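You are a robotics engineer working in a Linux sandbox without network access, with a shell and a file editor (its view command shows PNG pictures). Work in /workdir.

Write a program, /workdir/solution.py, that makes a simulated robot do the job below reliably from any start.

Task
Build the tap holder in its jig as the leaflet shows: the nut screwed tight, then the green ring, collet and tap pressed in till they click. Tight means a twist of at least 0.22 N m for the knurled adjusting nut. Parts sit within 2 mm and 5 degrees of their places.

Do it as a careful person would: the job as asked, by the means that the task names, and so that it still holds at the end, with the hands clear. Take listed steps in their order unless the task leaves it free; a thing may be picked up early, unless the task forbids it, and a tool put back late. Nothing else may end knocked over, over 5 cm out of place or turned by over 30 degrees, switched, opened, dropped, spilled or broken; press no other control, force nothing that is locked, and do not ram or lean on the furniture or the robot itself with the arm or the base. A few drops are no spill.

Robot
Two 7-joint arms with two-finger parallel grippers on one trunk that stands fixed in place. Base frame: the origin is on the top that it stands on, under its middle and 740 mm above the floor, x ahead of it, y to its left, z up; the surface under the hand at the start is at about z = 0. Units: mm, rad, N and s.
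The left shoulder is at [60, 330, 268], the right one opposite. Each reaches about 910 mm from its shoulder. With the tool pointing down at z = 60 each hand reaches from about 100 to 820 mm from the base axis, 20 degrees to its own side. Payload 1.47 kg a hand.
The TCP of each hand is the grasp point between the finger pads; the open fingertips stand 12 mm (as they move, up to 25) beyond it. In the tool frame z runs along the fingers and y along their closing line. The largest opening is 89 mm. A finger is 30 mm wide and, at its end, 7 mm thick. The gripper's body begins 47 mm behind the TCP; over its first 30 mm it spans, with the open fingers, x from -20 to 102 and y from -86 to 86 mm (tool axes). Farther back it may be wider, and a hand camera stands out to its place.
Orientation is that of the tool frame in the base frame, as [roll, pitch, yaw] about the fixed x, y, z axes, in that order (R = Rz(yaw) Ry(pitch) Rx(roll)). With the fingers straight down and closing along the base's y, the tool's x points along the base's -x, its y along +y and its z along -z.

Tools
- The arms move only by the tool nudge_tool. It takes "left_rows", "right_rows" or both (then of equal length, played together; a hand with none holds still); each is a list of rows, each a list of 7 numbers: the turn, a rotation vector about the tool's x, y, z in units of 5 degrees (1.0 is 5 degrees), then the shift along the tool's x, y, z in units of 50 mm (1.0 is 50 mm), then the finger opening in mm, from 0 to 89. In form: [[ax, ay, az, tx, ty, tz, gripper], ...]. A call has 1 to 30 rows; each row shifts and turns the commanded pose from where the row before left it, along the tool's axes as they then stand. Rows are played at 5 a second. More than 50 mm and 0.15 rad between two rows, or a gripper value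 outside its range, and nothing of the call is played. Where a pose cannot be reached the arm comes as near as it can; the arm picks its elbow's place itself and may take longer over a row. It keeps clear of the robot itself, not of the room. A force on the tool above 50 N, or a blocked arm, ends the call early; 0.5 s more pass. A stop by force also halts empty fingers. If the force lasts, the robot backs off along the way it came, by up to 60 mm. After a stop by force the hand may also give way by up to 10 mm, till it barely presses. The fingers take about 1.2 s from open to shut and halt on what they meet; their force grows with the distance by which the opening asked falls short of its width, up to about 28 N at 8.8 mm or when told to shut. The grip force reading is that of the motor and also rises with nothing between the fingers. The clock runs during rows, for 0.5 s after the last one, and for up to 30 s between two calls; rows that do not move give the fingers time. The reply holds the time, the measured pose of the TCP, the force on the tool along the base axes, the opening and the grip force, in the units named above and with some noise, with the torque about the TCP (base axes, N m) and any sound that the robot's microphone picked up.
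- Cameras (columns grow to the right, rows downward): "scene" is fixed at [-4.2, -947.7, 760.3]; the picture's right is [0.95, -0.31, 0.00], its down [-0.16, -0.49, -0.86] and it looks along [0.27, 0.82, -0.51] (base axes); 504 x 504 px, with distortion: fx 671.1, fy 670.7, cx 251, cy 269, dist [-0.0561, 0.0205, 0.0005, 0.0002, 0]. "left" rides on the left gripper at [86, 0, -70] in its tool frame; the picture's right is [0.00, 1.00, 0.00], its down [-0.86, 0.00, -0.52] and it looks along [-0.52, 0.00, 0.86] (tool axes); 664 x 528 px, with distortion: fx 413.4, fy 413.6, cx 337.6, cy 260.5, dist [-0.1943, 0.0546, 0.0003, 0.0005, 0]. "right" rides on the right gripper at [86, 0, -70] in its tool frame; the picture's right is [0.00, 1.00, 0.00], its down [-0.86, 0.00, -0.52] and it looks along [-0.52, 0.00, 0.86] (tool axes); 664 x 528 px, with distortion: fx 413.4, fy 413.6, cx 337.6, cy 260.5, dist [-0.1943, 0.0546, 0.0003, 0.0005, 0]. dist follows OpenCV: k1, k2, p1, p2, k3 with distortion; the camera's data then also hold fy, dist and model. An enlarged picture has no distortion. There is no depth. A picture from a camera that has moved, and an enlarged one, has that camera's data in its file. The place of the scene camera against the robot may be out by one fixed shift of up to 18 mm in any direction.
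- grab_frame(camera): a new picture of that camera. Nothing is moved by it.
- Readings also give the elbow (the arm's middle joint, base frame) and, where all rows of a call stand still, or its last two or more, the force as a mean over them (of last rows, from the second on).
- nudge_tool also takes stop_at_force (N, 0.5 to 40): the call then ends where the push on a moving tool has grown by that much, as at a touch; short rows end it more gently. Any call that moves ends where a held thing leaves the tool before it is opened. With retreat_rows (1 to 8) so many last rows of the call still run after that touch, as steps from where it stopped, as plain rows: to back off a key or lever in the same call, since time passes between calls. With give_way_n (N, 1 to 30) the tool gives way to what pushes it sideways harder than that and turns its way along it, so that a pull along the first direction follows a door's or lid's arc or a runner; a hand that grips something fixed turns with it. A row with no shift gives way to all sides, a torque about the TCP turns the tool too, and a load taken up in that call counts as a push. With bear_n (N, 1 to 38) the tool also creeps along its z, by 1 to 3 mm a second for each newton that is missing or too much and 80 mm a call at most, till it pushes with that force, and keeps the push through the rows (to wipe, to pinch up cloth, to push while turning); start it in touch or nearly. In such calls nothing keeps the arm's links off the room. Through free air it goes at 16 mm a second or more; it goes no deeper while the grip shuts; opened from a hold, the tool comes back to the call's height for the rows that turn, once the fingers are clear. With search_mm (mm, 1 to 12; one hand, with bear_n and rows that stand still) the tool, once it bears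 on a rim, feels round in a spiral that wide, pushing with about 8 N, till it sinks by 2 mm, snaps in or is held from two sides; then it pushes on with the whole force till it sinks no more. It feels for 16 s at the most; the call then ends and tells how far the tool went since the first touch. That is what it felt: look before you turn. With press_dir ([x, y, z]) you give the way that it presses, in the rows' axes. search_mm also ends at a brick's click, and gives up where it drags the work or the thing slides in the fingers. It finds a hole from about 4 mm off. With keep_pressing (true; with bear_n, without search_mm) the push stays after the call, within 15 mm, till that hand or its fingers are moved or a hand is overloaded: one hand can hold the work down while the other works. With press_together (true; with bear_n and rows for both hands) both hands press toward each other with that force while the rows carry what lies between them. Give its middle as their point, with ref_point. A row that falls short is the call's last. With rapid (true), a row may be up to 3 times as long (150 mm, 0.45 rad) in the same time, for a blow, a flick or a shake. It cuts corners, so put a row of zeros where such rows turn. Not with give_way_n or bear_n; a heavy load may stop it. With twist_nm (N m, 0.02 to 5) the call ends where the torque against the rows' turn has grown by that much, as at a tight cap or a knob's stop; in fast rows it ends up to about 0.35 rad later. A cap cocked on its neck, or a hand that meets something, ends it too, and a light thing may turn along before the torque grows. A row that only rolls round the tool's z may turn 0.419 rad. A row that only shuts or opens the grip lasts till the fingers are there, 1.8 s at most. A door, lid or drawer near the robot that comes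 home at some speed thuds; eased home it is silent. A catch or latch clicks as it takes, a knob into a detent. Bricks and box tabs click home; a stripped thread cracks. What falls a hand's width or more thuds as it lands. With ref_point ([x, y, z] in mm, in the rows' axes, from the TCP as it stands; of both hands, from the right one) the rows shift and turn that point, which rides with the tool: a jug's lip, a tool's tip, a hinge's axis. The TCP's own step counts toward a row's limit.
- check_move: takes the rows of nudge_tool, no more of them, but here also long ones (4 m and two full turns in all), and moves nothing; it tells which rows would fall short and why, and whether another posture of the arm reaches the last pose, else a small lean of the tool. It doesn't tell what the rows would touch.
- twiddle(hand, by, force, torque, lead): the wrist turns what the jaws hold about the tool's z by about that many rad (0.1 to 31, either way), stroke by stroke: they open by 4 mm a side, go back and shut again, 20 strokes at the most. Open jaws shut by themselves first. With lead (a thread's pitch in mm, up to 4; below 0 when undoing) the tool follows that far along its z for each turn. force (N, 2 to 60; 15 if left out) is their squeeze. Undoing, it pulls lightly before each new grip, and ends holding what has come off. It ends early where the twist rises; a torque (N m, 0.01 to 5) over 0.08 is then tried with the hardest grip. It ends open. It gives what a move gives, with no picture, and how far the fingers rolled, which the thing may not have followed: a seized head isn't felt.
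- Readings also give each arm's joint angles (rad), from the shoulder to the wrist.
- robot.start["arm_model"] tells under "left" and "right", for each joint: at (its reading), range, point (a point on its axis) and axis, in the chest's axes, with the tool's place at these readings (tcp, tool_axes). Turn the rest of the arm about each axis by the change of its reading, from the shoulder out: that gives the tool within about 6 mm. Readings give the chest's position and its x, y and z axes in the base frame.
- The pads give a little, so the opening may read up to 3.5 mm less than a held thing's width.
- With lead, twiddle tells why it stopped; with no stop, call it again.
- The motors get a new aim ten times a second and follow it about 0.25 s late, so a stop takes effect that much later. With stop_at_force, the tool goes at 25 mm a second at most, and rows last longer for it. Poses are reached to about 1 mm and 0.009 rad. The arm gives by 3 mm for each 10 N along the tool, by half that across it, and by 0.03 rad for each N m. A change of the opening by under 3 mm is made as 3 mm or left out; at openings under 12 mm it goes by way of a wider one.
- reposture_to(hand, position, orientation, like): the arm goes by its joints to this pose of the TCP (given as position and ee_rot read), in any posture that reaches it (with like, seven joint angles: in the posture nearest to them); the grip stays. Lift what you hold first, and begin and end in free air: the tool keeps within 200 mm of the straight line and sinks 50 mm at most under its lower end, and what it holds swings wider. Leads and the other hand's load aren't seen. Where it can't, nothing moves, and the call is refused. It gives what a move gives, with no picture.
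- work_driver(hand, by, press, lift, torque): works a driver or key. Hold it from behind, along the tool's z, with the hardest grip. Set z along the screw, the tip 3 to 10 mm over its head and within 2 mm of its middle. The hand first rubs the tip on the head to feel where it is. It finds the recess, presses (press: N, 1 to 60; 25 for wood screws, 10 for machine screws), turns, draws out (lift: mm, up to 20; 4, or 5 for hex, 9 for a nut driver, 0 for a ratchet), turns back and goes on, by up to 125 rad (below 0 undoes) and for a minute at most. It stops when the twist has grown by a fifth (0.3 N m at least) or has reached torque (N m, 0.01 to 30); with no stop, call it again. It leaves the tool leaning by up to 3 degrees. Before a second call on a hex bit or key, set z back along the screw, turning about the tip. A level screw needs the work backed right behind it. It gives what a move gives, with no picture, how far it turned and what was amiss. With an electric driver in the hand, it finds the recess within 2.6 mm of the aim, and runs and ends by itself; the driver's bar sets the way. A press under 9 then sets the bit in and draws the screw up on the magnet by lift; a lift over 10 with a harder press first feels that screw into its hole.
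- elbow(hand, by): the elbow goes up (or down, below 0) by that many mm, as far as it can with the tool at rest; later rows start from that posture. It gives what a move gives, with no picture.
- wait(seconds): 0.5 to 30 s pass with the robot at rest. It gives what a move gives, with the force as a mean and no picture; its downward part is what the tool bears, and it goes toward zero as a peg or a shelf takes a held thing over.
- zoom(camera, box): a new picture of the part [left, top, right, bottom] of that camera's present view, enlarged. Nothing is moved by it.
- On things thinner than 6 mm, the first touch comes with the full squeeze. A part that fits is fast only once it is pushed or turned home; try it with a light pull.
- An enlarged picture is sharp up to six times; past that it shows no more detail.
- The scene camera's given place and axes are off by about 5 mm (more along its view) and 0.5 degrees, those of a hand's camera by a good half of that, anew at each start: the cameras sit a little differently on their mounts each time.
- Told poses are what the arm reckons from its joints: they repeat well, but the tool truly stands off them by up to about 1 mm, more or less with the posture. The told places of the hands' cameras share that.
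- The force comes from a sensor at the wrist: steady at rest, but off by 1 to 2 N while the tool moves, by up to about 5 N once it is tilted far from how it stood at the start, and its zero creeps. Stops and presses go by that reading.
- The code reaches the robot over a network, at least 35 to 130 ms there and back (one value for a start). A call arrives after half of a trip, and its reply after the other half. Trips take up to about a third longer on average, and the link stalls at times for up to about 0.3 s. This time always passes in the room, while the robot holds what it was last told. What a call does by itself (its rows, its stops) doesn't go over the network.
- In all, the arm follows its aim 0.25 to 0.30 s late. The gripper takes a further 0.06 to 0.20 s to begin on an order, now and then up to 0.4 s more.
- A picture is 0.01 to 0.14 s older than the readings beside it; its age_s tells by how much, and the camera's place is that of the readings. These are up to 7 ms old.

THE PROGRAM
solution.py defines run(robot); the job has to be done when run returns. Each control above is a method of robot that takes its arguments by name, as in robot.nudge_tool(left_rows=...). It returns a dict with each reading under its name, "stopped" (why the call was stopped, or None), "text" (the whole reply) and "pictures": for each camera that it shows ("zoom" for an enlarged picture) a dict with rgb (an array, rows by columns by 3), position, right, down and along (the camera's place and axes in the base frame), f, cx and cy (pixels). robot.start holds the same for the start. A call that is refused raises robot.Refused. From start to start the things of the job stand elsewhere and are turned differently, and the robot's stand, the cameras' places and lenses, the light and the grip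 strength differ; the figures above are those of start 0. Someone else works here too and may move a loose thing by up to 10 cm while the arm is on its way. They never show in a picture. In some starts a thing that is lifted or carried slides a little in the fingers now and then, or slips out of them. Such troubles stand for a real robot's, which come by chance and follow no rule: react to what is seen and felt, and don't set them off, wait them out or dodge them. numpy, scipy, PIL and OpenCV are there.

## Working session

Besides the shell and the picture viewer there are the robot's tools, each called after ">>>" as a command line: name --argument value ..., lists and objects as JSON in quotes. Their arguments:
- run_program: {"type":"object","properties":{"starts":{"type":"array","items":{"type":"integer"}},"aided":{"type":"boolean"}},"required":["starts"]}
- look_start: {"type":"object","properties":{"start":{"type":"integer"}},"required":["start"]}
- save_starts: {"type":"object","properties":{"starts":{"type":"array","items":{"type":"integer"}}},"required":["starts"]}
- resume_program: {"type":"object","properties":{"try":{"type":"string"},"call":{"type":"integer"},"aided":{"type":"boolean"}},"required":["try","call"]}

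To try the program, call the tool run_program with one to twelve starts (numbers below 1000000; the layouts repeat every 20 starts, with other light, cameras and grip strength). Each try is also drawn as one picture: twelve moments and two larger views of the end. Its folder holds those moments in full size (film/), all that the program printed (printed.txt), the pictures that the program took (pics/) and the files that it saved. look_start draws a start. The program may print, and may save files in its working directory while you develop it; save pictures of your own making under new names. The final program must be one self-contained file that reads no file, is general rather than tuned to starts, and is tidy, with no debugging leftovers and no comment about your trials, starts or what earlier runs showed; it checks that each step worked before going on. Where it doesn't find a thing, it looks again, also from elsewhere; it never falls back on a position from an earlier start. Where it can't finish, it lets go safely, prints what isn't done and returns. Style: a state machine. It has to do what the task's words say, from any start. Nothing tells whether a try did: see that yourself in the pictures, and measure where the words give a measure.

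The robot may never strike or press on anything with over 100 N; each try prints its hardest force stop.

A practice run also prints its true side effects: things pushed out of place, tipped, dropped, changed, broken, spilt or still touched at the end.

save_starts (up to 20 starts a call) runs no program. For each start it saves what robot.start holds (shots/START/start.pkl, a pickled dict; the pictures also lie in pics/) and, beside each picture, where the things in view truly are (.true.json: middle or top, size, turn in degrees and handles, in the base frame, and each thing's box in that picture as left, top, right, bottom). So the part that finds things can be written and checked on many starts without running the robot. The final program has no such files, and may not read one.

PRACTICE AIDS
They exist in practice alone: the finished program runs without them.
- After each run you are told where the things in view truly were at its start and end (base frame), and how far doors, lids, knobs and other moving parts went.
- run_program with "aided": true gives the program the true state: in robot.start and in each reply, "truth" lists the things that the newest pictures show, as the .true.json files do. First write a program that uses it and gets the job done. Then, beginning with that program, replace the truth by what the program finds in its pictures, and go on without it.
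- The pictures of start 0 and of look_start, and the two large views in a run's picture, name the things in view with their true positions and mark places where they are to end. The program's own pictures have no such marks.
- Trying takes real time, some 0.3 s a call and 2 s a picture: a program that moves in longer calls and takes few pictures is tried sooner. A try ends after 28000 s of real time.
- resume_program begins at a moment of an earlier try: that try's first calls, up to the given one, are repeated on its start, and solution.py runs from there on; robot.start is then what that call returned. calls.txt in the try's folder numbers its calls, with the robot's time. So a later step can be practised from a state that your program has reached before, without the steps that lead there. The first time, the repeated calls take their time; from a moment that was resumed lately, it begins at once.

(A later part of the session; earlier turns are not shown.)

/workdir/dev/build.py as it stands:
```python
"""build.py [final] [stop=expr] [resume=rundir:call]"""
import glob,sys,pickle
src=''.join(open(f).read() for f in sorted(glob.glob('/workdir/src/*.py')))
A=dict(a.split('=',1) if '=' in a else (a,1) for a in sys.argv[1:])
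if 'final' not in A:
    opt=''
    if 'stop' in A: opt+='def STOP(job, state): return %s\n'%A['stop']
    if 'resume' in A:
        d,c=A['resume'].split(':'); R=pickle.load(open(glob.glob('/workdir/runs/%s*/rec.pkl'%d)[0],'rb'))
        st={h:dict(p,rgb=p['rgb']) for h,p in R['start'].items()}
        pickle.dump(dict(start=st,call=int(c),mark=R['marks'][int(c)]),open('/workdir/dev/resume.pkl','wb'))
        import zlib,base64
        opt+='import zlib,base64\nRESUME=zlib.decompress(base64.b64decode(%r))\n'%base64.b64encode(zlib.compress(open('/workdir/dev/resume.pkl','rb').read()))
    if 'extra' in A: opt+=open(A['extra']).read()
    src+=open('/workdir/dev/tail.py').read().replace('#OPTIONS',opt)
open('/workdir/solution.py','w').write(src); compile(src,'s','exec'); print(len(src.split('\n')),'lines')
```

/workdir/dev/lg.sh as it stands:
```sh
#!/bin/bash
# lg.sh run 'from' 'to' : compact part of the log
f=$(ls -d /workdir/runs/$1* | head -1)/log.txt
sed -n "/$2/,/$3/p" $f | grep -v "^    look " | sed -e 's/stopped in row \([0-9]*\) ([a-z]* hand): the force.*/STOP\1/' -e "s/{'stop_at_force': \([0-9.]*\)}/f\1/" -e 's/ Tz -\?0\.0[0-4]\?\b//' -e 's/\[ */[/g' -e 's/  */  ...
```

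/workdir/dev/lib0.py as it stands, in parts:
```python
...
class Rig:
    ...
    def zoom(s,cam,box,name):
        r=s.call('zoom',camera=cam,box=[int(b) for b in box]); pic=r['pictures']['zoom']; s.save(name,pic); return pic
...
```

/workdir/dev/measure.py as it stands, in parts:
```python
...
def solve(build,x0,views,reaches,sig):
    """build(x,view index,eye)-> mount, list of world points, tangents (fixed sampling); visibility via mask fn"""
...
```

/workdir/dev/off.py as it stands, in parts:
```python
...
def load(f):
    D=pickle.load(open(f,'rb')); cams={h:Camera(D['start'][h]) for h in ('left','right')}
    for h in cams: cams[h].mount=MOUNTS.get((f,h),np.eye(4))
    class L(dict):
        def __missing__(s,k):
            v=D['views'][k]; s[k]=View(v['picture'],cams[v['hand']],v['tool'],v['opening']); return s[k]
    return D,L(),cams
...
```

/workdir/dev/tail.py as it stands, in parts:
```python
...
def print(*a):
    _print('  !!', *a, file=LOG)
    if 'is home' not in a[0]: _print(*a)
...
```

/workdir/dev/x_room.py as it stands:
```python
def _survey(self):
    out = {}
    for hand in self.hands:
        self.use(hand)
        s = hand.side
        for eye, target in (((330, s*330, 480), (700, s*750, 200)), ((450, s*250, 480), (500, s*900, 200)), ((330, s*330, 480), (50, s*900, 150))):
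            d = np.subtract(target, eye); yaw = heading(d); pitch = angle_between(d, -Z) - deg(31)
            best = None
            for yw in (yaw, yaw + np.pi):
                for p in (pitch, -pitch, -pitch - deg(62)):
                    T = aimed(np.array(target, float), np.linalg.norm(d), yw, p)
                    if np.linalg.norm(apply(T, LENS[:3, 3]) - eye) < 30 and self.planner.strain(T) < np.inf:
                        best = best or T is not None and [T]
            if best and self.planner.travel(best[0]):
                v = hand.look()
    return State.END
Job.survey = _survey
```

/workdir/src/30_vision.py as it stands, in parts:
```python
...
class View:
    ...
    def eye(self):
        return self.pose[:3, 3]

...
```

>>> run_program --starts '[209,219]'

```text
start 209: the program ran to its end; ended at 10 s after 7 calls; force stops 0; side effects: none; picture: runs/041_start209/film.png
truly, at the start (base frame, mm): holder body middle [479.0, 278.0, 48.0], turned -81.0 degrees; friction disc middle [330.0, 194.0, 22.0], turned -77.0 degrees; drive ring middle [273.0, 103.0, 25.0], turned -77.0 degrees; friction disc middle [256.0, 177.0, 22.0], turned -77.0 degrees; pressure plate middle [229.0, -316.0, 23.0], turned -95.0 degrees; wave spring middle [347.0, 120.0, 23.0], turned -77.0 degrees; wave spring middle [222.0, -392.0, 23.0], turned -95.0 degrees; slip washer middle [365.0, 46.0, 22.0], turned -77.0 degrees; knurled adjusting nut middle [235.0, -241.0, 26.0], turned -95.0 degrees; size ring middle [218.0, -153.0, 5.0], turned -131.0 degrees; tap collet middle [437.0, -416.0, 11.0], turned 178.0 degrees; machine tap middle [298.0, -399.0, 53.0], turned -95.0 degrees; ring board middle [310.0, 112.0, 13.0], turned -77.0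 degrees; leaflet middle [573.0, 12.0, 133.0], turned -92.0 degrees; fittings board middle [266.0, -320.0, 16.0], turned -95.0 degrees
truly, at the end (base frame, mm): holder body middle [479.0, 278.0, 48.0], turned -81.0 degrees; friction disc middle [330.0, 194.0, 22.0], turned -77.0 degrees; drive ring middle [273.0, 103.0, 25.0], turned -77.0 degrees; friction disc middle [256.0, 177.0, 22.0], turned -77.0 degrees; pressure plate middle [229.0, -316.0, 23.0], turned -95.0 degrees; wave spring middle [347.0, 120.0, 23.0], turned -77.0 degrees; wave spring middle [222.0, -392.0, 23.0], turned -95.0 degrees; slip washer middle [365.0, 46.0, 22.0], turned -77.0 degrees; knurled adjusting nut middle [235.0, -241.0, 26.0], turned -95.0 degrees; size ring middle [218.0, -153.0, 5.0], turned -131.0 degrees; tap collet middle [437.0, -416.0, 11.0], turned 178.0 degrees; machine tap middle [298.0, -399.0, 53.0], turned -95.0 degrees
tion.py", line 1387, in run
    state = getattr(self, state.name.lower())()
  File "solution.py", line 1964, in _survey
    v = hand.look()
  File "solution.py", line 1864, in look
    REC['views'].append(dict(picture=dict(v.picture, rgb=cv2.imencode('.png', v.rgb)[1]), hand=self.name, tool=v.tool, opening=v.opening, state=JOB.now, truth=self.robot.last.get('truth'), mount=self.camera.mount))
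                                                                                                                                                ^^^^^^^
AttributeError: 'Job' object has no attribute 'now'

start 219: the program ran to its end; ended at 14 s after 7 calls; force stops 0; side effects: none; picture: runs/041_start219/film.png
truly, at the start (base frame, mm): holder body middle [142.0, 171.0, 48.0], turned 67.0 degrees; friction disc middle [324.0, 395.0, 22.0], turned -78.0 degrees; drive ring middle [266.0, 304.0, 25.0], turned -78.0 degrees; pressure plate middle [255.0, -188.0, 23.0], turned -86.0 degrees; wave spring middle [340.0, 320.0, 23.0], turned -78.0 degrees; wave spring middle [261.0, -263.0, 23.0], turned -86.0 degrees; slip washer middle [357.0, 246.0, 22.0], turned -78.0 degrees; knurled adjusting nut middle [249.0, -112.0, 26.0], turned -86.0 degrees; size ring middle [390.0, -12.0, 5.0], turned -147.0 degrees; tap collet middle [175.0, -37.0, 11.0], turned 146.0 degrees; machine tap middle [336.0, -258.0, 53.0], turned -86.0 degrees; leaflet middle [548.0, 205.0, 133.0], turned -86.0 degrees; ring board middle [303.0, 312.0, 13.0], turned -78.0 degrees; fittings board middle [293.0, -185.0, 16.0], turned -86.0 degrees; screw carton middle [630.0, 610.0, 30.0], turned -82.0 degrees
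truly, at the end (base frame, mm): holder body middle [142.0, 171.0, 48.0], turned 67.0 degrees; friction disc middle [324.0, 395.0, 22.0], turned -78.0 degrees; drive ring middle [266.0, 304.0, 25.0], turned -78.0 degrees; friction disc middle [250.0, 378.0, 22.0], turned -78.0 degrees; pressure plate middle [255.0, -188.0, 23.0], turned -86.0 degrees; wave spring middle [340.0, 320.0, 23.0], turned -78.0 degrees; wave spring middle [261.0, -263.0, 23.0], turned -86.0 degrees; slip washer middle [357.0, 246.0, 22.0], turned -78.0 degrees; knurled adjusting nut middle [249.0, -112.0, 26.0], turned -86.0 degrees; size ring middle [390.0, -12.0, 5.0], turned -147.0 degrees; tap collet middle [175.0, -37.0, 11.0], turned 146.0 degrees; machine tap middle [336.0, -258.0, 53.0], turned -86.0 degrees
tion.py", line 1387, in run
    state = getattr(self, state.name.lower())()
  File "solution.py", line 1964, in _survey
    v = hand.look()
  File "solution.py", line 1864, in look
    REC['views'].append(dict(picture=dict(v.picture, rgb=cv2.imencode('.png', v.rgb)[1]), hand=self.name, tool=v.tool, opening=v.opening, state=JOB.now, truth=self.robot.last.get('truth'), mount=self.camera.mount))
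                                                                                                                                                ^^^^^^^
AttributeError: 'Job' object has no attribute 'now'
```

```bash
cd /workdir && sed -i 's/    out = {}/    self.now = "room"/' dev/x_room.py && python3 dev/build.py extra=dev/x_room.py
```

```text
1991 lines
```

>>> run_program --starts '[209]'

```text
start 209: the program ran to its end; ended at 25 s after 21 calls; force stops 0; side effects: none; picture: runs/042_start209/film.png
truly, at the start (base frame, mm): holder body middle [479.0, 278.0, 48.0], turned -81.0 degrees; friction disc middle [330.0, 194.0, 22.0], turned -77.0 degrees; drive ring middle [273.0, 103.0, 25.0], turned -77.0 degrees; friction disc middle [256.0, 177.0, 22.0], turned -77.0 degrees; pressure plate middle [229.0, -316.0, 23.0], turned -95.0 degrees; wave spring middle [347.0, 120.0, 23.0], turned -77.0 degrees; wave spring middle [222.0, -392.0, 23.0], turned -95.0 degrees; slip washer middle [365.0, 46.0, 22.0], turned -77.0 degrees; knurled adjusting nut middle [235.0, -241.0, 26.0], turned -95.0 degrees; size ring middle [218.0, -153.0, 5.0], turned -131.0 degrees; tap collet middle [437.0, -416.0, 11.0], turned 178.0 degrees; machine tap middle [298.0, -399.0, 53.0], turned -95.0 degrees; ring board middle [310.0, 112.0, 13.0], turned -77.0 degrees; leaflet middle [573.0, 12.0, 133.0], turned -92.0 degrees; fittings board middle [266.0, -320.0, 16.0], turned -95.0 degrees
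truly, at the end (base frame, mm): holder body middle [479.0, 278.0, 48.0], turned -81.0 degrees; friction disc middle [330.0, 194.0, 22.0], turned -77.0 degrees; drive ring middle [273.0, 103.0, 25.0], turned -77.0 degrees; friction disc middle [256.0, 177.0, 22.0], turned -77.0 degrees; pressure plate middle [229.0, -316.0, 23.0], turned -95.0 degrees; wave spring middle [347.0, 120.0, 23.0], turned -77.0 degrees; wave spring middle [222.0, -392.0, 23.0], turned -95.0 degrees; slip washer middle [365.0, 46.0, 22.0], turned -77.0 degrees; knurled adjusting nut middle [235.0, -241.0, 26.0], turned -95.0 degrees; size ring middle [218.0, -153.0, 5.0], turned -131.0 degrees; tap collet middle [437.0, -416.0, 11.0], turned 178.0 degrees; machine tap middle [298.0, -399.0, 53.0], turned -95.0 degrees
```

```bash
cd /workdir && ls runs/042_start209/pics; cat runs/042_start209/log.txt | cut -c1-120; python3 -c "
import cv2, numpy as np, glob
ims=[cv2.resize(cv2.imread(f),(664,528)) for f in sorted(glob.glob('runs/042_start209/pics/*zoom*.png'))]
while len(ims)%3: ims.append(ims[0]*0)
cv2.imwrite('view/a.png',np.vstack([np.hstack(ims[r*3:r*3+3]) for r in range(len(ims)//3)]))
"
```

```text
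000_left.json
000_left.png
000_right.json
000_right.png
000_scene.json
000_scene.png
008_zoom.json
008_zoom.png
011_zoom.json
011_zoom.png
013_zoom.json
013_zoom.png
020_zoom.json
020_zoom.png
023_zoom.json
023_zoom.png
025_zoom.json
025_zoom.png
    #1 2s r nudge n4 [ 410.1 -212.7  420.2] r[ 0.1 -0.1  0. ] w88.8 F [ 0.2  0.2 -0.1] Tz 0.01 q7 -2.5   
    #2 5s r repos n0 [ 149.7 -680.2  420.1] r[ -0.1   0.2 134.8] w88.8 F [ 0.   0.4 -0.2] Tz 0.0 q7 -0.4   
    #4 6s r nudge n1 [ 150.  -680.3  400. ] r[ -0.    0.1 135. ] w88.8 F [0.3 0.3 0.1] Tz 0.01 q7 -0.4   
    #5 7s l nudge n3 [375.7 108.6 420. ] r[-0.1 -0.1 -0.1] w88.8 F [ 0.2 -0.4 -0.1] Tz 0.0 q7 -2.4   
    #6 9s l repos n0 [402.1 412.4 466.1] r[ -0.4 -32.5  48.8] w88.8 F [1.2 0.  0. ] Tz 0.08 q7 -2.3   
    look 0 left
    #8 12s l repos n0 [458.7 359.4 472.2] r[ -0.1 -35.8  85.4] w88.8 F [1.2 0.5 0. ] Tz 0.1 q7 -1.5   
    look 1 left
    #10 14s l repos n0 [281.7 428.1 464.1] r[ -0.1 -31.7 116.1] w88.8 F [ 0.8  0.2 -0.1] Tz 0.07 q7 -1.2   
    look 2 left
    #12 16s l repos n0 [150.2 680.3 420.3] r[   0.3   -0.2 -134.8] w88.8 F [ 0.4 -0.3  0.2] Tz 0.0 q7 -0.4   
    #14 17s l nudge n1 [150.6 679.3 399.5] r[   0.2   -0.3 -135. ] w88.8 F [ 0.5 -0.1 -0.2] Tz 0.0 q7 -0.4   
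    #15 18s r nudge n1 [ 150.  -680.2  419.6] r[ -0.    0.2 135. ] w88.8 F [0.4 0.2 0. ] Tz 0.01 q7 -0.4   
    #16 21s r repos n0 [ 402.8 -411.7  465.7] r[ -0.1 -32.7 -48.3] w88.8 F [ 0.   0.  -0.3] Tz 0.01 q7 -2.3   
    look 3 right
    #18 23s r repos n0 [ 458.3 -360.1  472. ] r[  0.2 -35.6 -85.8] w88.8 F [ 0.1  0.1 -0.9] Tz -0.03 q7 -1.5   
    look 4 right
    #20 25s r repos n0 [ 283.2 -427.9  464. ] r[   0.   -31.5 -116.1] w88.8 F [0.1 0.1 0.1] Tz -0.03 q7 -1.2   
    look 5 right
mounts [(array([0., 0., 0.]), array([0., 0., 0.])), (array([0., 0., 0.]), array([0., 0., 0.]))]
```

View /workdir/view/a.png

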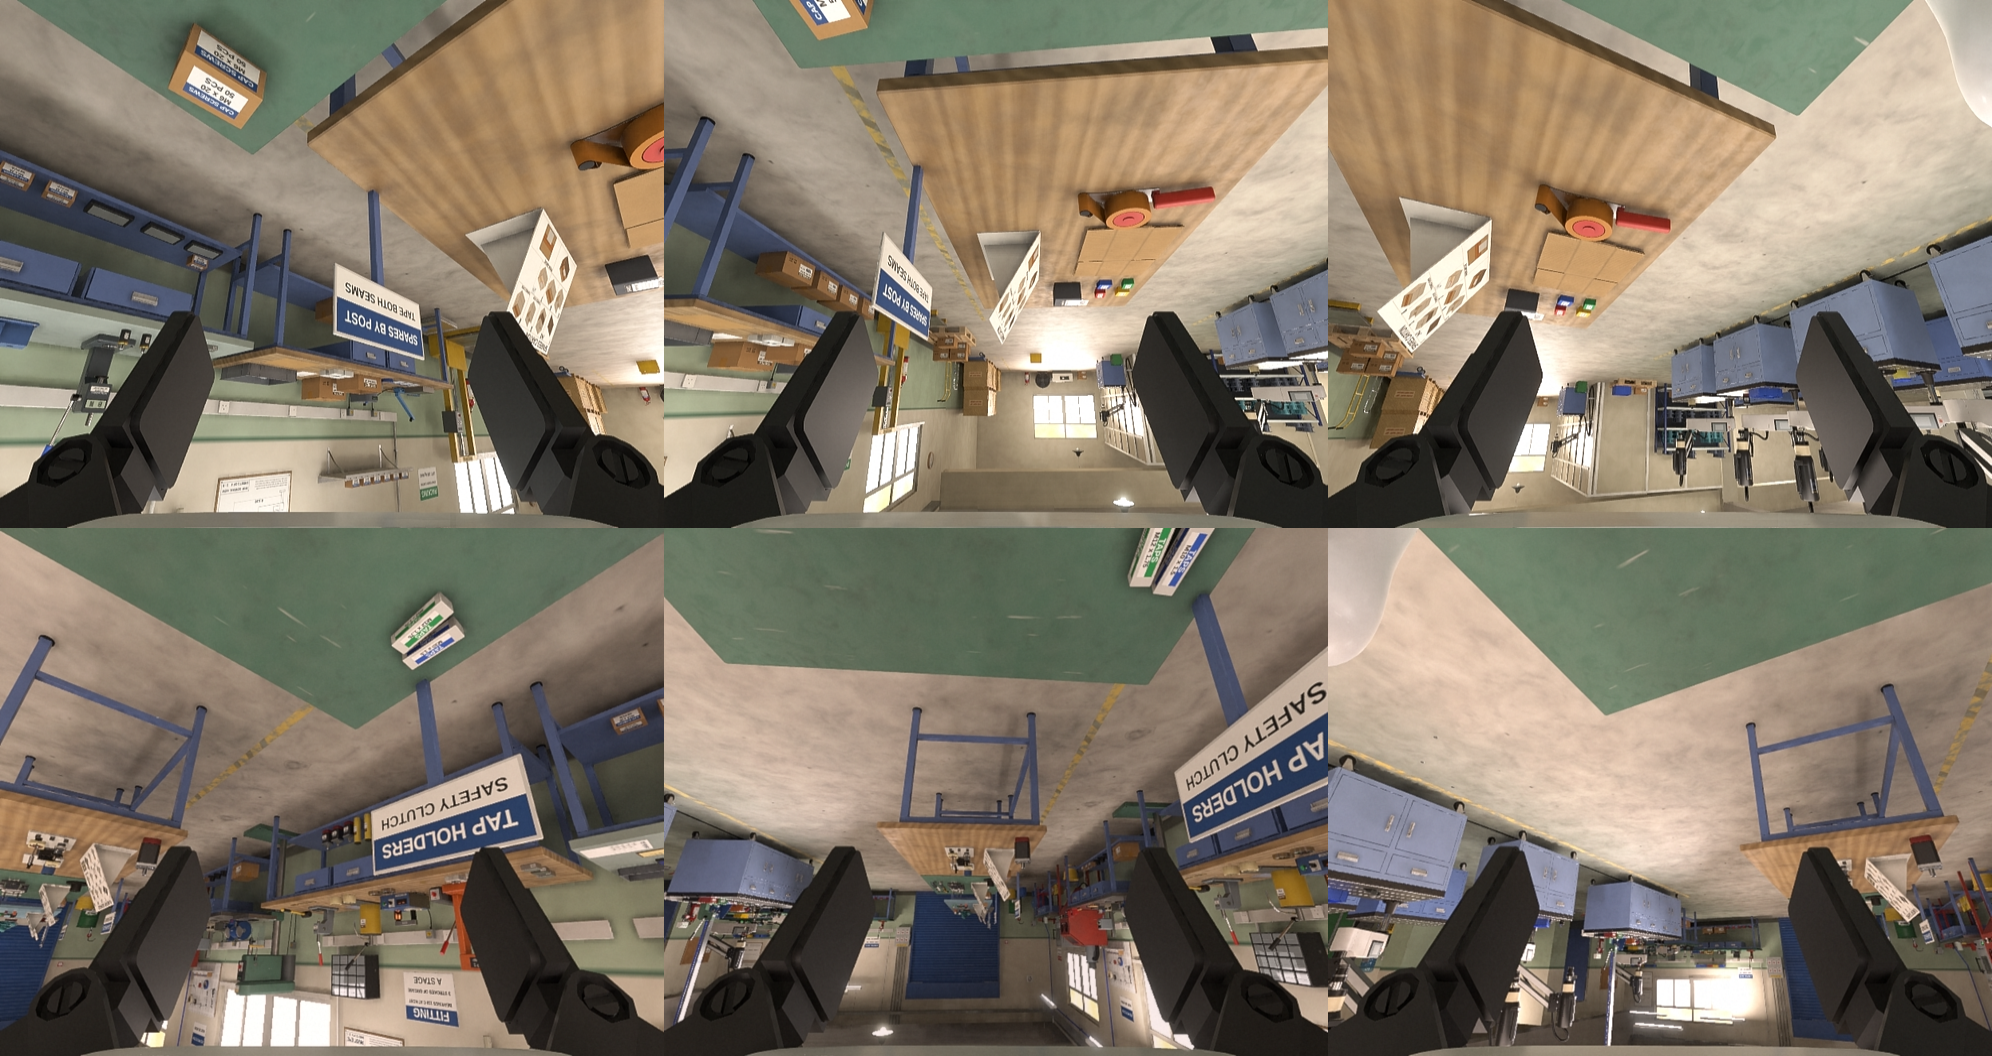

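```bash
cd /workdir && cat > /tmp/tri.py <<'EOF'
import json,numpy as np,glob
J=[json.load(open(f)) for f in sorted(glob.glob('runs/042_start209/pics/*zoom.json'))]
import cv2
print(J[0].keys(), cv2.imread('runs/042_start209/pics/008_zoom.png').shape)
def ray(i,u,v):
    j=J[i]; j=j.get('camera',j)
    d=np.array(j['along'])+np.array(j['right'])*(u-j['cx'])/j['f']+np.array(j['down'])*(v-j['cy'])/j['f']
    return np.array(j['position']),d/np.linalg.norm(d)
def tri(*obs):
    A=np.zeros((3,3));b=np.zeros(3)
    for o in obs:
        p,d=ray(*o);M=np.eye(3)-np.outer(d,d);A+=M;b+=M@p
    return np.linalg.solve(A,b).round()
def gnd(i,u,v,z=0):
    p,d=ray(i,u,v);return (p+d*(z-p[2])/d[2]).round()
print('left sign',tri((0,335,265),(1,220,232)),tri((0,333,335),(1,210,292)),tri((0,420,303),(1,265,304)))
a=tri((3,371,284),(4,509,238));b=tri((3,374,348),(4,523,314))
print('right sign',a,b,gnd(3,521,227,a[2]),gnd(3,548,312,b[2]),'post',gnd(3,424,153))
print('table corners',gnd(0,253,154),gnd(2,1798-1328,115),gnd(3,355,727-528),gnd(5,1606-1328,714-528))
EOF
python3 /tmp/tri.py
```

```text
dict_keys(['position', 'right', 'down', 'along', 'f', 'cx', 'cy', 'age_s']) (524, 664, 3)
left sign [677. 715. 230.] [669. 701. 344.] [663. 965. 258.]
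right sign [ 773. -735.  233.] [ 763. -726.  359.] [ 782. -462.  233.] [ 767. -453.  359.] post [ 789. -597.    0.]
table corners [789. 596.  -0.] [-45. 589.   0.] [ 794. -795.    0.] [ -44. -798.   -0.]
```

```bash
cd /workdir && cat runs/040_start219/printed.txt; N=95 W=170 dev/lg.sh 040_start219 'green ring is home' 'FINISH'; cat dev/t_spot2.py dev/off.py
```

```text
insert: the part left the fingers
the adjusting nut isn't where it seemed to be
grasp: the part left the fingers
insert: the part left the fingers
the collet isn't where it seemed to be
the collet isn't where it seemed to be
not fitted: collet, tap
 !! the green ring is home (-0.1 mm)
== FIND collet call 590 clock 961 tries 1 real 1119 cpu 101
 #591 r n2 [299.2 50.3 200.8] r[-0.1 0.1 -108. ] w26.0 F [0.3 0.1 0.1] 
 #592 r n1 [299.2 50.4 199.9] r[-0.1 0.1 -108. ] w88.8 F [0.1 0.1 0.2] 
 #593 r repos n0 [189.9 -6.1 200. ] r[0.1 0.1 -119.9] w88.8 F [0. -0.2 0.5] 
 #595 r n2 [190.4 -6.3 146.8] r[0.1 0. -119.9] w88.8 F [-0.1 -0.3 0.5] 
 #597 r n2 [189.7 -6.5 199.9] r[0. 0.1 -119.9] w88.8 F [-0.2 -0.2 0.3] 
 #598 r repos n0 [204.1 -58.7 200.1] r[-0.2 0. 150. ] w88.8 F [0.2 0.1 0.1] 
 #600 r n2 [204.2 -58. 146.3] r[0. 0. 150.1] w88.8 F [-0.1 -0.1 0.3] 
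 fit collet [205.8 -75.1 18.4] ax[0.92 -0.38 0.12] (0.14 0.28) moved [-0.24 0.12 0.25]
 make_out None t0.8
 !! the collet isn't where it seemed to be
 #602 r n2 [204.1 -57.6 200.4] r[-0.3 0. 150.1] w88.8 F [0. 0.5 1. ] 
 #603 r repos n0 [267.2 -94.6 266.7] r[-0.1 -0.2 150. ] w88.8 F [-0.2 -0.3 0.2] 
 #605 r repos n0 [226.4 56.9 266.7] r[0. 0.1 -119.9] w88.8 F [-0.2 -0.1 0. ] 
 spot collet None t1.8
 take_stock t1.8
== FIND collet call 606 clock 976 tries 2 real 1134 cpu 105
== SURVEY collet call 606 clock 976 tries 3 real 1134 cpu 105
 #607 r repos n0 [378.5 -380.3 421.2] r[0. 37. 179.8] w88.8 F [0.4 -0.1 0. ] 
 #609 r repos n0 [378. -129.3 421.7] r[0. 36.8 180. ] w88.8 F [0.8 -0.3 0.1] 
 #611 r repos n0 [367.1 -129.3 475.7] r[0.1 -8.1 0.1] w88.8 F [0.2 0. 0.4] 
 #613 r repos n0 [151.1 -679.3 399.7] r[-0.2 0.2 -179.8] w88.8 F [0.2 0.1 0.1] 
 #614 l n1 [151. 680.2 399.5] r[0.1 0. -135. ] w29.6 F [-0.4 0.3 0.5] 
 #615 l n1 [151. 680.1 399.6] r[0.1 -0.1 -135. ] w88.4 F [-0.6 0.1 0.4] 
 #616 l repos n0 [378.7 380. 421.8] r[-0.3 36.6 180. ] w88.4 F [-0.7 0.5 0.2] 
 #618 l repos n0 [378.4 129.6 421.4] r[-0.2 36.9 -179.9] w88.4 F [-0.7 0.4 0.2] 
 #620 l repos n0 [367. 130.3 476.5] r[0. -8.1 -0.2] w88.4 F [-0.5 0.2 0.2] 
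 find_furniture 
 size791 [0. 0. 350.] ax[0. 0. 1.] (0.00 0.00) yaw 0.0
 size420 [547.6 205.4 133.3] ax[0. 0. 1.] (0.78 0.80) yaw -85.7
 size120 [299.9 50.5 23. ] ax[0. 0. 1.] (0.00 0.00) yaw 0.1
 size230 [302.4 313.1 12.5] ax[0. 0. 1.] (0.81 0.96) yaw -77.5
 size230 [292.5 -181.6 15.7] ax[0. 0. 1.] (0.79 0.94) yaw -85.8 t0.8
== TAKE_STOCK collet call 621 clock 1002 tries 3 real 1153 cpu 106
 spot collet collet [479.9 -653.9 15.9] ax[0.08 0.9 -0.42] (0.00 0.00) t4.1
 take_stock tap [335.2 -257. 52.1] ax[-0. 0.01 1. ] (0.58 0.70); collet [479.9 -653.9 15.9] ax[0.08 0.9 -0.42] (0.00 0.00) t4.1
== FIND collet call 621 clock 1002 tries 4 real 1157 cpu 110
 #622 l repos n0 [150.9 680.1 400. ] r[-0. 0.2 179.9] w88.4 F [-0.2 0.2 0.4] 
 #623 r repos n0 [516.9 -654.5 200. ] r[-0.1 0.2 179.9] w88.8 F [0.3 -0.2 0. ] 
 #625 r n2 [518.2 -653.9 152. ] r[-0. 0.2 179.9] w88.8 F [0.2 0.2 0.4] 
 #627 r n2 [518. -654.3 200.8] r[-0. 0.2 179.9] w88.8 F [0.2 -0.1 0.6] 
 #628 r repos n0 [480. -691.8 200.2] r[-0.1 0.1 90.1] w88.8 F [0.4 0.2 0. ] 
 #630 r n2 [479.7 -691.9 152.1] r[-0. 0.1 90.1] w88.8 F [-0.1 -0.1 0.4] 
 fit collet [504. -688.3 13.9] ax[0. 0.9 0.43] (0.15 0.93) moved [0.8 -0.16 0.22]
 make_out None t0.9
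 !! the collet isn't where it seemed to be
== SURVEY collet call 631 clock 1020 tries 5 real 1170 cpu 112
 #632 r n2 [480. -691.5 199.6] r[-0. 0.1 90.2] w88.8 F [-0.3 0.4 -0.1] 
 #633 r repos n0 [477.2 -492. 421.7] r[-0.1 36.9 20.1] w88.8 F [0.4 0.3 -0.4] 
 #635 r repos n0 [457.5 -87.5 422.2] r[0.1 37. -45. ] w88.8 F [0.1 0.1 0.2] 
 #637 r repos n0 [367. -29.8 476.7] r[-0.2 -8.1 -0.1] w88.8 F [0. 0.5 -0.5] 
 #639 r repos n0 [150.9 -679.4 400.2] r[-0.1 -0.1 179.9] w88.8 F [0. -0.3 0.2] 
 #640 l repos n0 [475.9 492.1 421.9] r[-0.1 37. -20.3] w88.4 F [0. 0. 0.6] 
 #642 l repos n0 [456.8 87.3 421.4] r[-0.2 36.9 44.9] w88.4 F [-0.1 0.5 0.8] 
 #644 l repos n0 [367. 30.2 476.7] r[0.1 -7.9 -0.1] w88.4 F [-0.5 0.5 0.1] 
 find_furniture 
 size791 [0. 0. 350.] ax[0. 0. 1.] (0.00 0.00) yaw 0.0
 size420 [547.6 206.4 133.3] ax[0. 0. 1.] (0.81 0.77) yaw -85.9
 size120 [299.9 50.5 23. ] ax[0. 0. 1.] (0.00 0.00) yaw 0.1
 size230 [302.8 312.7 12.5] ax[0. 0. 1.] (0.79 0.94) yaw -77.5
 size230 [290.8 -183.2 15.7] ax[0. 0. 1.] (0.78 0.96) yaw -85.7 t0.8
== TAKE_STOCK collet call 645 clock 1048 tries 5 real 1193 cpu 113
 spot collet collet [585.1 406. 11. ] ax[-0.08 1. 0. ] (0.00 0.00) t4.1
 take_stock tap [335.2 -257. 52.1] ax[-0. 0.01 1. ] (0.58 0.70); collet [585.1 406. 11. ] ax[-0.08 1. 0. ] (0.00 0.00) t4.1
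== FIND collet call 645 clock 1048 tries 6 real 1197 cpu 117
== FIND collet call 645 clock 1048 tries 7 real 1197 cpu 117
 #646 l repos n0 [151.7 680. 400. ] r[0.2 -0.1 179.8] w88.4 F [-0.5 0.2 0.2] 
 #648 l n1 [150.2 680.2 400.1] r[0.2 0. 179.8] w88.4 F [-0.3 0.3 0.4] 
== FIND collet call 648 clock 1058 tries 8 real 1202 cpu 118
 #649 r repos n0 [149.2 -679.6 400. ] r[-0.1 -0.1 179.8] w88.8 F [0.1 0.2 0.1] 
== FIND collet call 649 clock 1060 tries 9 real 1202 cpu 118
 #650 l repos n0 [149.8 680.3 400.1] r[0.2 0. 179.8] w88.4 F [-0.2 0.3 0.4] 
== FIND collet call 650 clock 1061 tries 10 real 1203 cpu 118
 #651 r repos n0 [149.4 -679.6 399.9] r[-0.1 -0.1 179.9] w88.8 F [0.2 0.2 0.1] 
== FIND collet call 651 clock 1062 tries 11 real 1204 cpu 118
 #652 l repos n0 [149.8 680.3 400.1] r[0.2 0. 179.8] w88.4 F [-0.2 0.2 0.4] 
== FIND collet call 652 clock 1063 tries 12 real 1204 cpu 118
 #653 r repos n0 [149.4 -679.6 399.9] r[-0.1 -0.1 179.9] w88.8 F [0.3 0.3 0.1] 
== FIND collet call 653 clock 1064 tries 13 real 1205 cpu 118
 #654 l repos n0 [149.8 680.3 400.1] r[0.2 0. 179.8] w88.4 F [-0.2 0.2 0.3] 
== FIND collet call 654 clock 1065 tries 14 real 1206 cpu 118
 #655 r repos n0 [149.4 -679.6 399.9] r[-0.1 -0.1 179.9] w88.8 F [0.1 0.3 0. ] 
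== FIND collet call 655 clock 1066 tries 15 real 1206 cpu 119
 #656 l repos n0 [149.8 680.3 400.1] r[0.2 0. 179.8] w88.4 F [-0.2 0.2 0.4] 
== FIND collet call 656 clock 1067 tries 16 real 1207 cpu 119
 #657 r repos n0 [149.4 -679.6 399.9] r[-0.1 -0.1 179.9] w88.8 F [0.2 0.2 0.1] 
== FINISH collet call 657 clock 1068 tries 17 real 1207 cpu 119
exec(open('/workdir/dev/off.py').read())
if sys.argv[1]=='new':
  def spot(self, kind, views):
        others = self.things()
        fresh = [view.apart_from(others, kind.colour) for view in views]
        ground = self.ground(TABLE, (330, 550), 2.5)
        scored = self.candidates(kind, fresh, ground[ground[:, 0] < FAR_EDGE], 2.5, others)
        things = [(score, Thing(kind.shape, pose)) for score, pose in scored if score > 0.35]
        things = [(score - self.doubt(t.centre), t) for score, t in things if self.is_new(kind, t.centre)]
        fits = [align(showing(views, apply(pose, kind.shape.middle)), kind.shape, pose, ROUGH, 3.5)
                for pose in best_few(kind.shape, [(score, t.pose) for score, t in things], 12)]
        best = best_of(fit for fit in fits if is_sure(fit) and fit.outline - self.doubt(fit.centre) > 0.55)
        score, lead = max(things, key=lambda s: s[0], default=(0, None))
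        return best or (lead if score > (0.35 if kind.colour == SHINY else 0.5) else None)
  Bench.spot=spot
for a in sys.argv[2:]:
  for f in sorted(glob.glob('/workdir/runs/%s*/rec.pkl'%a)):
    run=os.path.basename(os.path.dirname(f)); R,V,cams=rec(run)
    c=min(c for c,m in R['marks'].items() if m['state']=='FIND'); b,S=bench_at(R,c); b.loose=[]
    views=[V[i] for i in (0,1,3,4)]; t0=time.time(); b.take_stock(views,[s.kind for s in LEAFLET_STEPS])
    T={}
    for i in range(6):
        for t in R['views'][i]['truth'] or []: T.setdefault(t['name'],t)
    out=[]
    for n in 'holder body','size ring','tap collet':
        s=b.sightings(KINDS[n]); out.append('%s %s'%(n.split()[1],'none' if not s else '%.0f(%.2f)'%(np.linalg.norm(s[0].centre-T[n]['centre']),s[0].outline) if n in T else '?'))
    print(run,*out,'t%.0f'%(time.time()-t0),flush=True)
import glob,pickle,time,sys,os
os.environ['OMP_NUM_THREADS']=os.environ['OPENBLAS_NUM_THREADS']='1'
for f in sorted(glob.glob('/workdir/src/*.py')): exec(compile(open(f).read(),f,'exec'))
from PIL import Image
np.set_printoptions(precision=2,suppress=True,linewidth=200)
MOUNTS=pickle.load(open('/workdir/dev/mounts.pkl','rb'))
def load(f):
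    D=pickle.load(open(f,'rb')); cams={h:Camera(D['start'][h]) for h in ('left','right')}
    for h in cams: cams[h].mount=MOUNTS.get((f,h),np.eye(4))
    class L(dict):
        def __missing__(s,k):
            v=D['views'][k]; s[k]=View(v['picture'],cams[v['hand']],v['tool'],v['opening']); return s[k]
    return D,L(),cams
def overlay(v,things,label=''):
    im=v.rgb.copy()
    for t in things:
        p,_=t.shape.edges(apply(np.linalg.inv(t.pose),v.eye),300 if t.shape.size*v.f/np.linalg.norm(t.centre-v.eye)>120 else 60); p=apply(t.pose,p); p=p[v.shows(p)]
        for a,b in v.project(p): cv2.circle(im,(int(a*16),int(b*16)),14,(255,0,255),-1,cv2.LINE_AA,4)
    cv2.putText(im,label,(5,20),0,.6,(255,255,0),2); return im[:524,:660]
def sheet(ims,cols,out='/workdir/view/a.png',width=1980):
    ims=[cv2.resize(i,(660,524)) for i in ims]
    while len(ims)%cols: ims.append(ims[0]*0)
    M=np.vstack([np.hstack(ims[i:i+cols]) for i in range(0,len(ims),cols)]); k=min(1,width/M.shape[1])
    Image.fromarray(cv2.resize(M,None,fx=k,fy=k,interpolation=cv2.INTER_AREA)).save(out)
KINDS={'holder body':BODY,'friction disc':FRICTION_DISC,'drive ring':DRIVE_RING,'pressure plate':PRESSURE_PLATE,'wave spring':WAVE_SPRING,'slip washer':SLIP_WASHER,'knurled adjusting nut':NUT,'size ring':GREEN_RING,'tap collet':COLLET,'machine tap':TAP}
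FILES=sorted(glob.glob('/workdir/runs/01[67]_*/data.pkl'))

def true_pose(t):
    k=KINDS[t['name']]; c=np.array(t['centre'],float); H=k.shape.height
    if t['tilt']==0: return flat(c[0],c[1],t['foot_top_z'][0])
def samples(name):
    for f in FILES:
        D,V,cams=load(f)
        for k,d in D['views'].items():
            if k.startswith('hover') and 'fine'+k[5:] in D['views']:
                tr=min((t for t in D['truth'] if t['name'] in KINDS and t['name'].split()[-1]==k.split('_')[1]),key=lambda t:np.linalg.norm(d['tool'][:2,3]-t['centre'][:2]))
                if tr['name']==name: yield f[23:25],tr,V[k],V['fine'+k[5:]],V['near'+k[5:]]

def rec(prefix):
    f=sorted(glob.glob('/workdir/runs/%s*/rec.pkl'%prefix))[0]
    R=pickle.load(open(f,'rb')); cams={h:Camera(R['start'][h]) for h in ('left','right')}
    for h in cams: cams[h].mount=R['mounts'][h]
    class L(dict):
        def __missing__(s,k):
            v=R['views'][k]; s[k]=View(dict(v['picture'],rgb=cv2.imdecode(v['picture']['rgb'],1)),cams[v['hand']],v['tool'],v['opening']); return s[k]
    return R,L(),cams
SHAPES=[k.shape for k in PLAINEST_FIRST]+[JIG,LEAFLET,TRUNK]+[b.bare for b in BOARDS]
NAMED={k.name:k.shape for k in PLAINEST_FIRST}; NAMED.update(jig=JIG,shaft=SHAFT_END)
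def bench_at(R,call):
    S=R['marks'][call]; th=lambda t:Thing(SHAPES[t[0]],*t[1:]); b=Bench()
    b.furniture={SHAPES[t[0]]:th(t) for t in S['furniture']}; b.loose=list(map(th,S['loose'])); b.built=list(map(th,S['built'])); return b,S
```

```bash
cd /workdir && grep -n "left the fingers\|spot collet\|make_out collet" runs/040_start219/log.txt | cut -c1-150; for n in $(grep -n "left the fingers" runs/040_start219/log.txt | cut -d: -f1); do sed -n "$((n-14)),$((n+4))p" runs/040_start219/log.txt | grep -v "^    look " | sed -e 's/\[ */[/g' -e 's/  */ /g' | cut -c1-190; echo ------; done
```

```text
97:    spot collet collet [171.3 -39.1  11. ] ax[ 0.79 -0.61  0.  ] (0.00 0.00) t5.4
520:  !! insert: the part left the fingers
569:  !! grasp: the part left the fingers
651:  !! insert: the part left the fingers
727:    spot collet None t1.8
753:    spot collet collet [ 479.9 -653.9   15.9] ax[ 0.08  0.9  -0.42] (0.00 0.00) t4.1
789:    spot collet collet [585.1 406.   11. ] ax[-0.08  1.    0.  ] (0.00 0.00) t4.1
 grasp [248.2 -110.8 41. ] r[0. 0. 150.] lean 0 hold [0. 0. 20.9] open 60 w 44 cost 1.2 t2.5
 #422 645s r nudge n1 [229.8 -144.9 161.1] r[-0.1 -0.1 60.2] w60.0 F [-0.1 -0.3 0.5] Tz -0.01 q7 2.7 
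 #423 645s r nudge n1 [229.9 -144.8 200. ] r[-0.1 -0.2 60.2] w60.0 F [-0.3 -0.2 0.2] Tz -0.01 q7 2.7 
 #424 648s r repos n0 [249.1 -111.3 200. ] r[0.3 -0.1 150. ] w60.0 F [-0.4 0.1 0.4] Tz -0.02 q7 1.3 
 #426 649s r nudge n3 [248.5 -111. 95.9] r[0.2 -0.1 149.9] w60.0 F [-0.2 -0.2 0.6] Tz -0.01 q7 1.3 
 fit adjusting nut [248.4 -111.1 26.2] ax[-0. 0.01 1. ] (0.63 0.51) moved [0.18 -0.31 0.06]
 #429 650s r nudge n3 [248.9 -111.7 63.9] r[0.2 -0.1 149.8] w60.0 F [-0.1 0.1 0.6] Tz -0.02 q7 1.3 
 #430 652s r nudge n5 [248.9 -111.1 46.4] r[0.1 -0.1 149.9] w60.0 F [-0.1 -0.1 0. ] Tz -0.01 q7 1.3 {'stop_at_force': 6.0} 
 #431 653s r nudge n4 [248.6 -111.2 40.4] r[0.1 -0.1 149.9] w60.0 F [0. -0.5 0.4] Tz -0.01 q7 1.3 {'stop_at_force': 4.0} 
 #432 655s r nudge n1 [248.5 -111.3 40.6] r[0.1 -0.1 149.9] w43.2 F [-0.3 -0.3 0.6] Tz -0.01 q7 1.3 
 #433 657s r nudge n4 [248.2 -111.5 96.3] r[0.1 -0.1 149.9] w43.2 F [-0.4 -0.1 -0.6] Tz -0.01 q7 1.3 
== INSERT adjusting nut call 433 clock 657 tries 1 real 743 cpu 85
 #435 659s r nudge n14 [279.5 -13.4 150.5] r[0.2 0.1 -155.6] w20.0 F [-0.3 -0.1 0.4] Tz -0.02 q7 0.5 stopped in row 9 (right hand): the held thing left the tool; heard: thud
 !! insert: the part left the fingers
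== RECOVER adjusting nut call 435 clock 659 tries 2 real 746 cpu 85
 #436 661s r nudge n1 [279.5 -13.9 150.6] r[0.2 0.1 -155.6] w58.0 F [0. -0.1 0.4] Tz -0.02 q7 0.5 
 #437 662s r nudge n4 [279. -13.5 196.8] r[0.2 0.2 -155.6] w58.0 F [-0.3 0. 0.6] Tz -0.01 q7 0.5 
== FIND adjusting nut call 437 clock 662 tries 3 real 748 cpu 85
------
 make_out None t0.9
== GRASP adjusting nut call 462 clock 692 tries 4 real 772 cpu 92
 grasp [219.3 -27.6 25.1] r[0. 0. 50.] lean 0 hold [5. 0. 24.9] open 60 w 44 cost 2.7 t0.4
 #463 696s r nudge n1 [182.7 -50. 140.9] r[0.1 0. 30.1] w60.0 F [-0.1 -0.3 0.5] Tz -0.01 q7 -2.6 
 #464 697s r nudge n2 [183.4 -50.3 199.9] r[0.1 -0.1 30.1] w60.0 F [0. -0.1 0.1] Tz -0.01 q7 -2.6 
 #465 698s r repos n0 [219.5 -28.1 199.9] r[-0. 0.2 50.2] w60.0 F [-0.5 -0.1 0.3] Tz -0.01 q7 -2.8 
 #467 701s r nudge n4 [218.8 -27.3 76.1] r[-0.1 0.2 50.1] w60.0 F [-0.2 -0.2 0.6] Tz -0.01 q7 -2.9 
 fit adjusting nut [216.4 -31.4 6.4] ax[-0. -0. 1.] (0.60 0.27) moved [0.27 -0.02 0.23]
 #470 702s r nudge n3 [220.3 -27.2 44.6] r[-0.1 0.2 50.1] w60.0 F [-0.4 -0.3 0.5] Tz -0.01 q7 -2.9 
 #471 704s r nudge n4 [219. -27.1 30. ] r[-0.1 0.2 50.1] w60.0 F [-0.2 -0.3 0.6] Tz -0.02 q7 -2.9 {'stop_at_force': 6.0} 
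 #472 705s r nudge n4 [219.4 -26.9 25.8] r[-0.1 0.2 50.1] w60.0 F [-0.1 -0.4 0.4] Tz -0.01 q7 -3.0 {'stop_at_force': 4.0} 
 #473 707s r nudge n1 [219.4 -27. 25.7] r[0. 0.2 50.1] w43.2 F [-0.3 -0.5 1. ] Tz -0.01 q7 -3.0 
 #474 708s r nudge n4 [219.5 -28.2 81. ] r[0. 0. 50.1] w28.4 F [-0.3 -0.2 -0.1] Tz -0.01 q7 -2.9 stopped in row 4 (right hand): the held thing left the tool; 
 !! grasp: the part left the fingers
== RECOVER adjusting nut call 474 clock 708 tries 5 real 781 cpu 93
 #475 710s r nudge n1 [219.5 -28.1 80.9] r[0. 0. 50.1] w57.6 F [-0.3 0. 0.4] Tz -0.01 q7 -2.9 
 #476 712s r nudge n5 [219.6 -28. 127.4] r[0. -0.1 50.1] w58.0 F [-0.5 -0.1 0.3] Tz -0.02 q7 -2.8 
== FIND adjusting nut call 476 clock 712 tries 6 real 783 cpu 93
------
 grasp [388.7 -11.1 25.8] r[0. 0. -140.] lean 0 hold [0. 0. 25.8] open 51 w 35 cost 2.2 t0.4
 #529 890s r nudge n1 [426.9 -11.4 139.3] r[0.1 -0.1 -179.9] w50.8 F [-0.1 0. 0.6] Tz -0.02 q7 0.8 
 #530 891s r nudge n2 [426.4 -11.9 200.1] r[0. 0. -179.9] w50.8 F [0. 0.1 0.5] Tz -0.02 q7 0.7 
 #531 893s r repos n0 [388.3 -11. 199.7] r[0.1 0.2 -140.2] w50.8 F [-0.2 0. 0.2] Tz -0.03 q7 0.0 
 #533 895s r nudge n4 [389. -11.6 75.4] r[0.1 0.1 -140.1] w50.8 F [-0.1 0.3 0.7] Tz -0.02 q7 0.4 
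 fit green ring [389.2 -11.5 4.6] ax[0. 0. 1.] (0.61 1.00) moved [0.47 -0.44 -0.14]
 #536 896s r nudge n3 [389. -12. 42.7] r[0.1 0. -140.1] w50.8 F [-0.1 0.3 0.5] Tz -0.02 q7 0.5 
 #537 898s r nudge n3 [388.7 -11.8 30.9] r[0.1 0.1 -140.1] w50.8 F [-0.3 -0.1 0.6] Tz -0.01 q7 0.5 {'stop_at_force': 6.0} 
 #538 900s r nudge n4 [388.8 -11.5 25.1] r[0.1 0.1 -140.1] w50.8 F [-0.1 -0.1 0.4] Tz -0.01 q7 0.5 {'stop_at_force': 4.0} 
 #539 901s r nudge n1 [388.7 -11.5 25.1] r[0.1 0.1 -140.1] w34.8 F [-0.2 -0.1 0.4] Tz -0.02 q7 0.5 
 #540 902s r nudge n4 [389.1 -11.7 79.9] r[0.1 0.1 -140.1] w34.8 F [-0.3 0.1 0.4] Tz -0.02 q7 0.4 
== INSERT green ring call 540 clock 902 tries 1 real 1047 cpu 98
 #542 904s r nudge n8 [379.8 -5. 127.5] r[0.1 0.1 -140. ] w0.0 F [-0.3 0.3 0.7] Tz -0.02 q7 0.3 stopped in row 3 (right hand): the held thing left the tool; 
 !! insert: the part left the fingers
== RECOVER green ring call 542 clock 904 tries 2 real 1048 cpu 98
 #543 905s r nudge n1 [379.8 -5.3 127.3] r[0.1 0.1 -140. ] w48.4 F [-0.2 0.4 0.5] Tz -0.01 q7 0.3 
 #544 907s r nudge n4 [379.3 -5.4 173.3] r[0.1 0.1 -140. ] w48.4 F [-0.3 -0.1 0.3] Tz -0.02 q7 0.1 
== FIND green ring call 544 clock 907 tries 3 real 1050 cpu 98
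------
```

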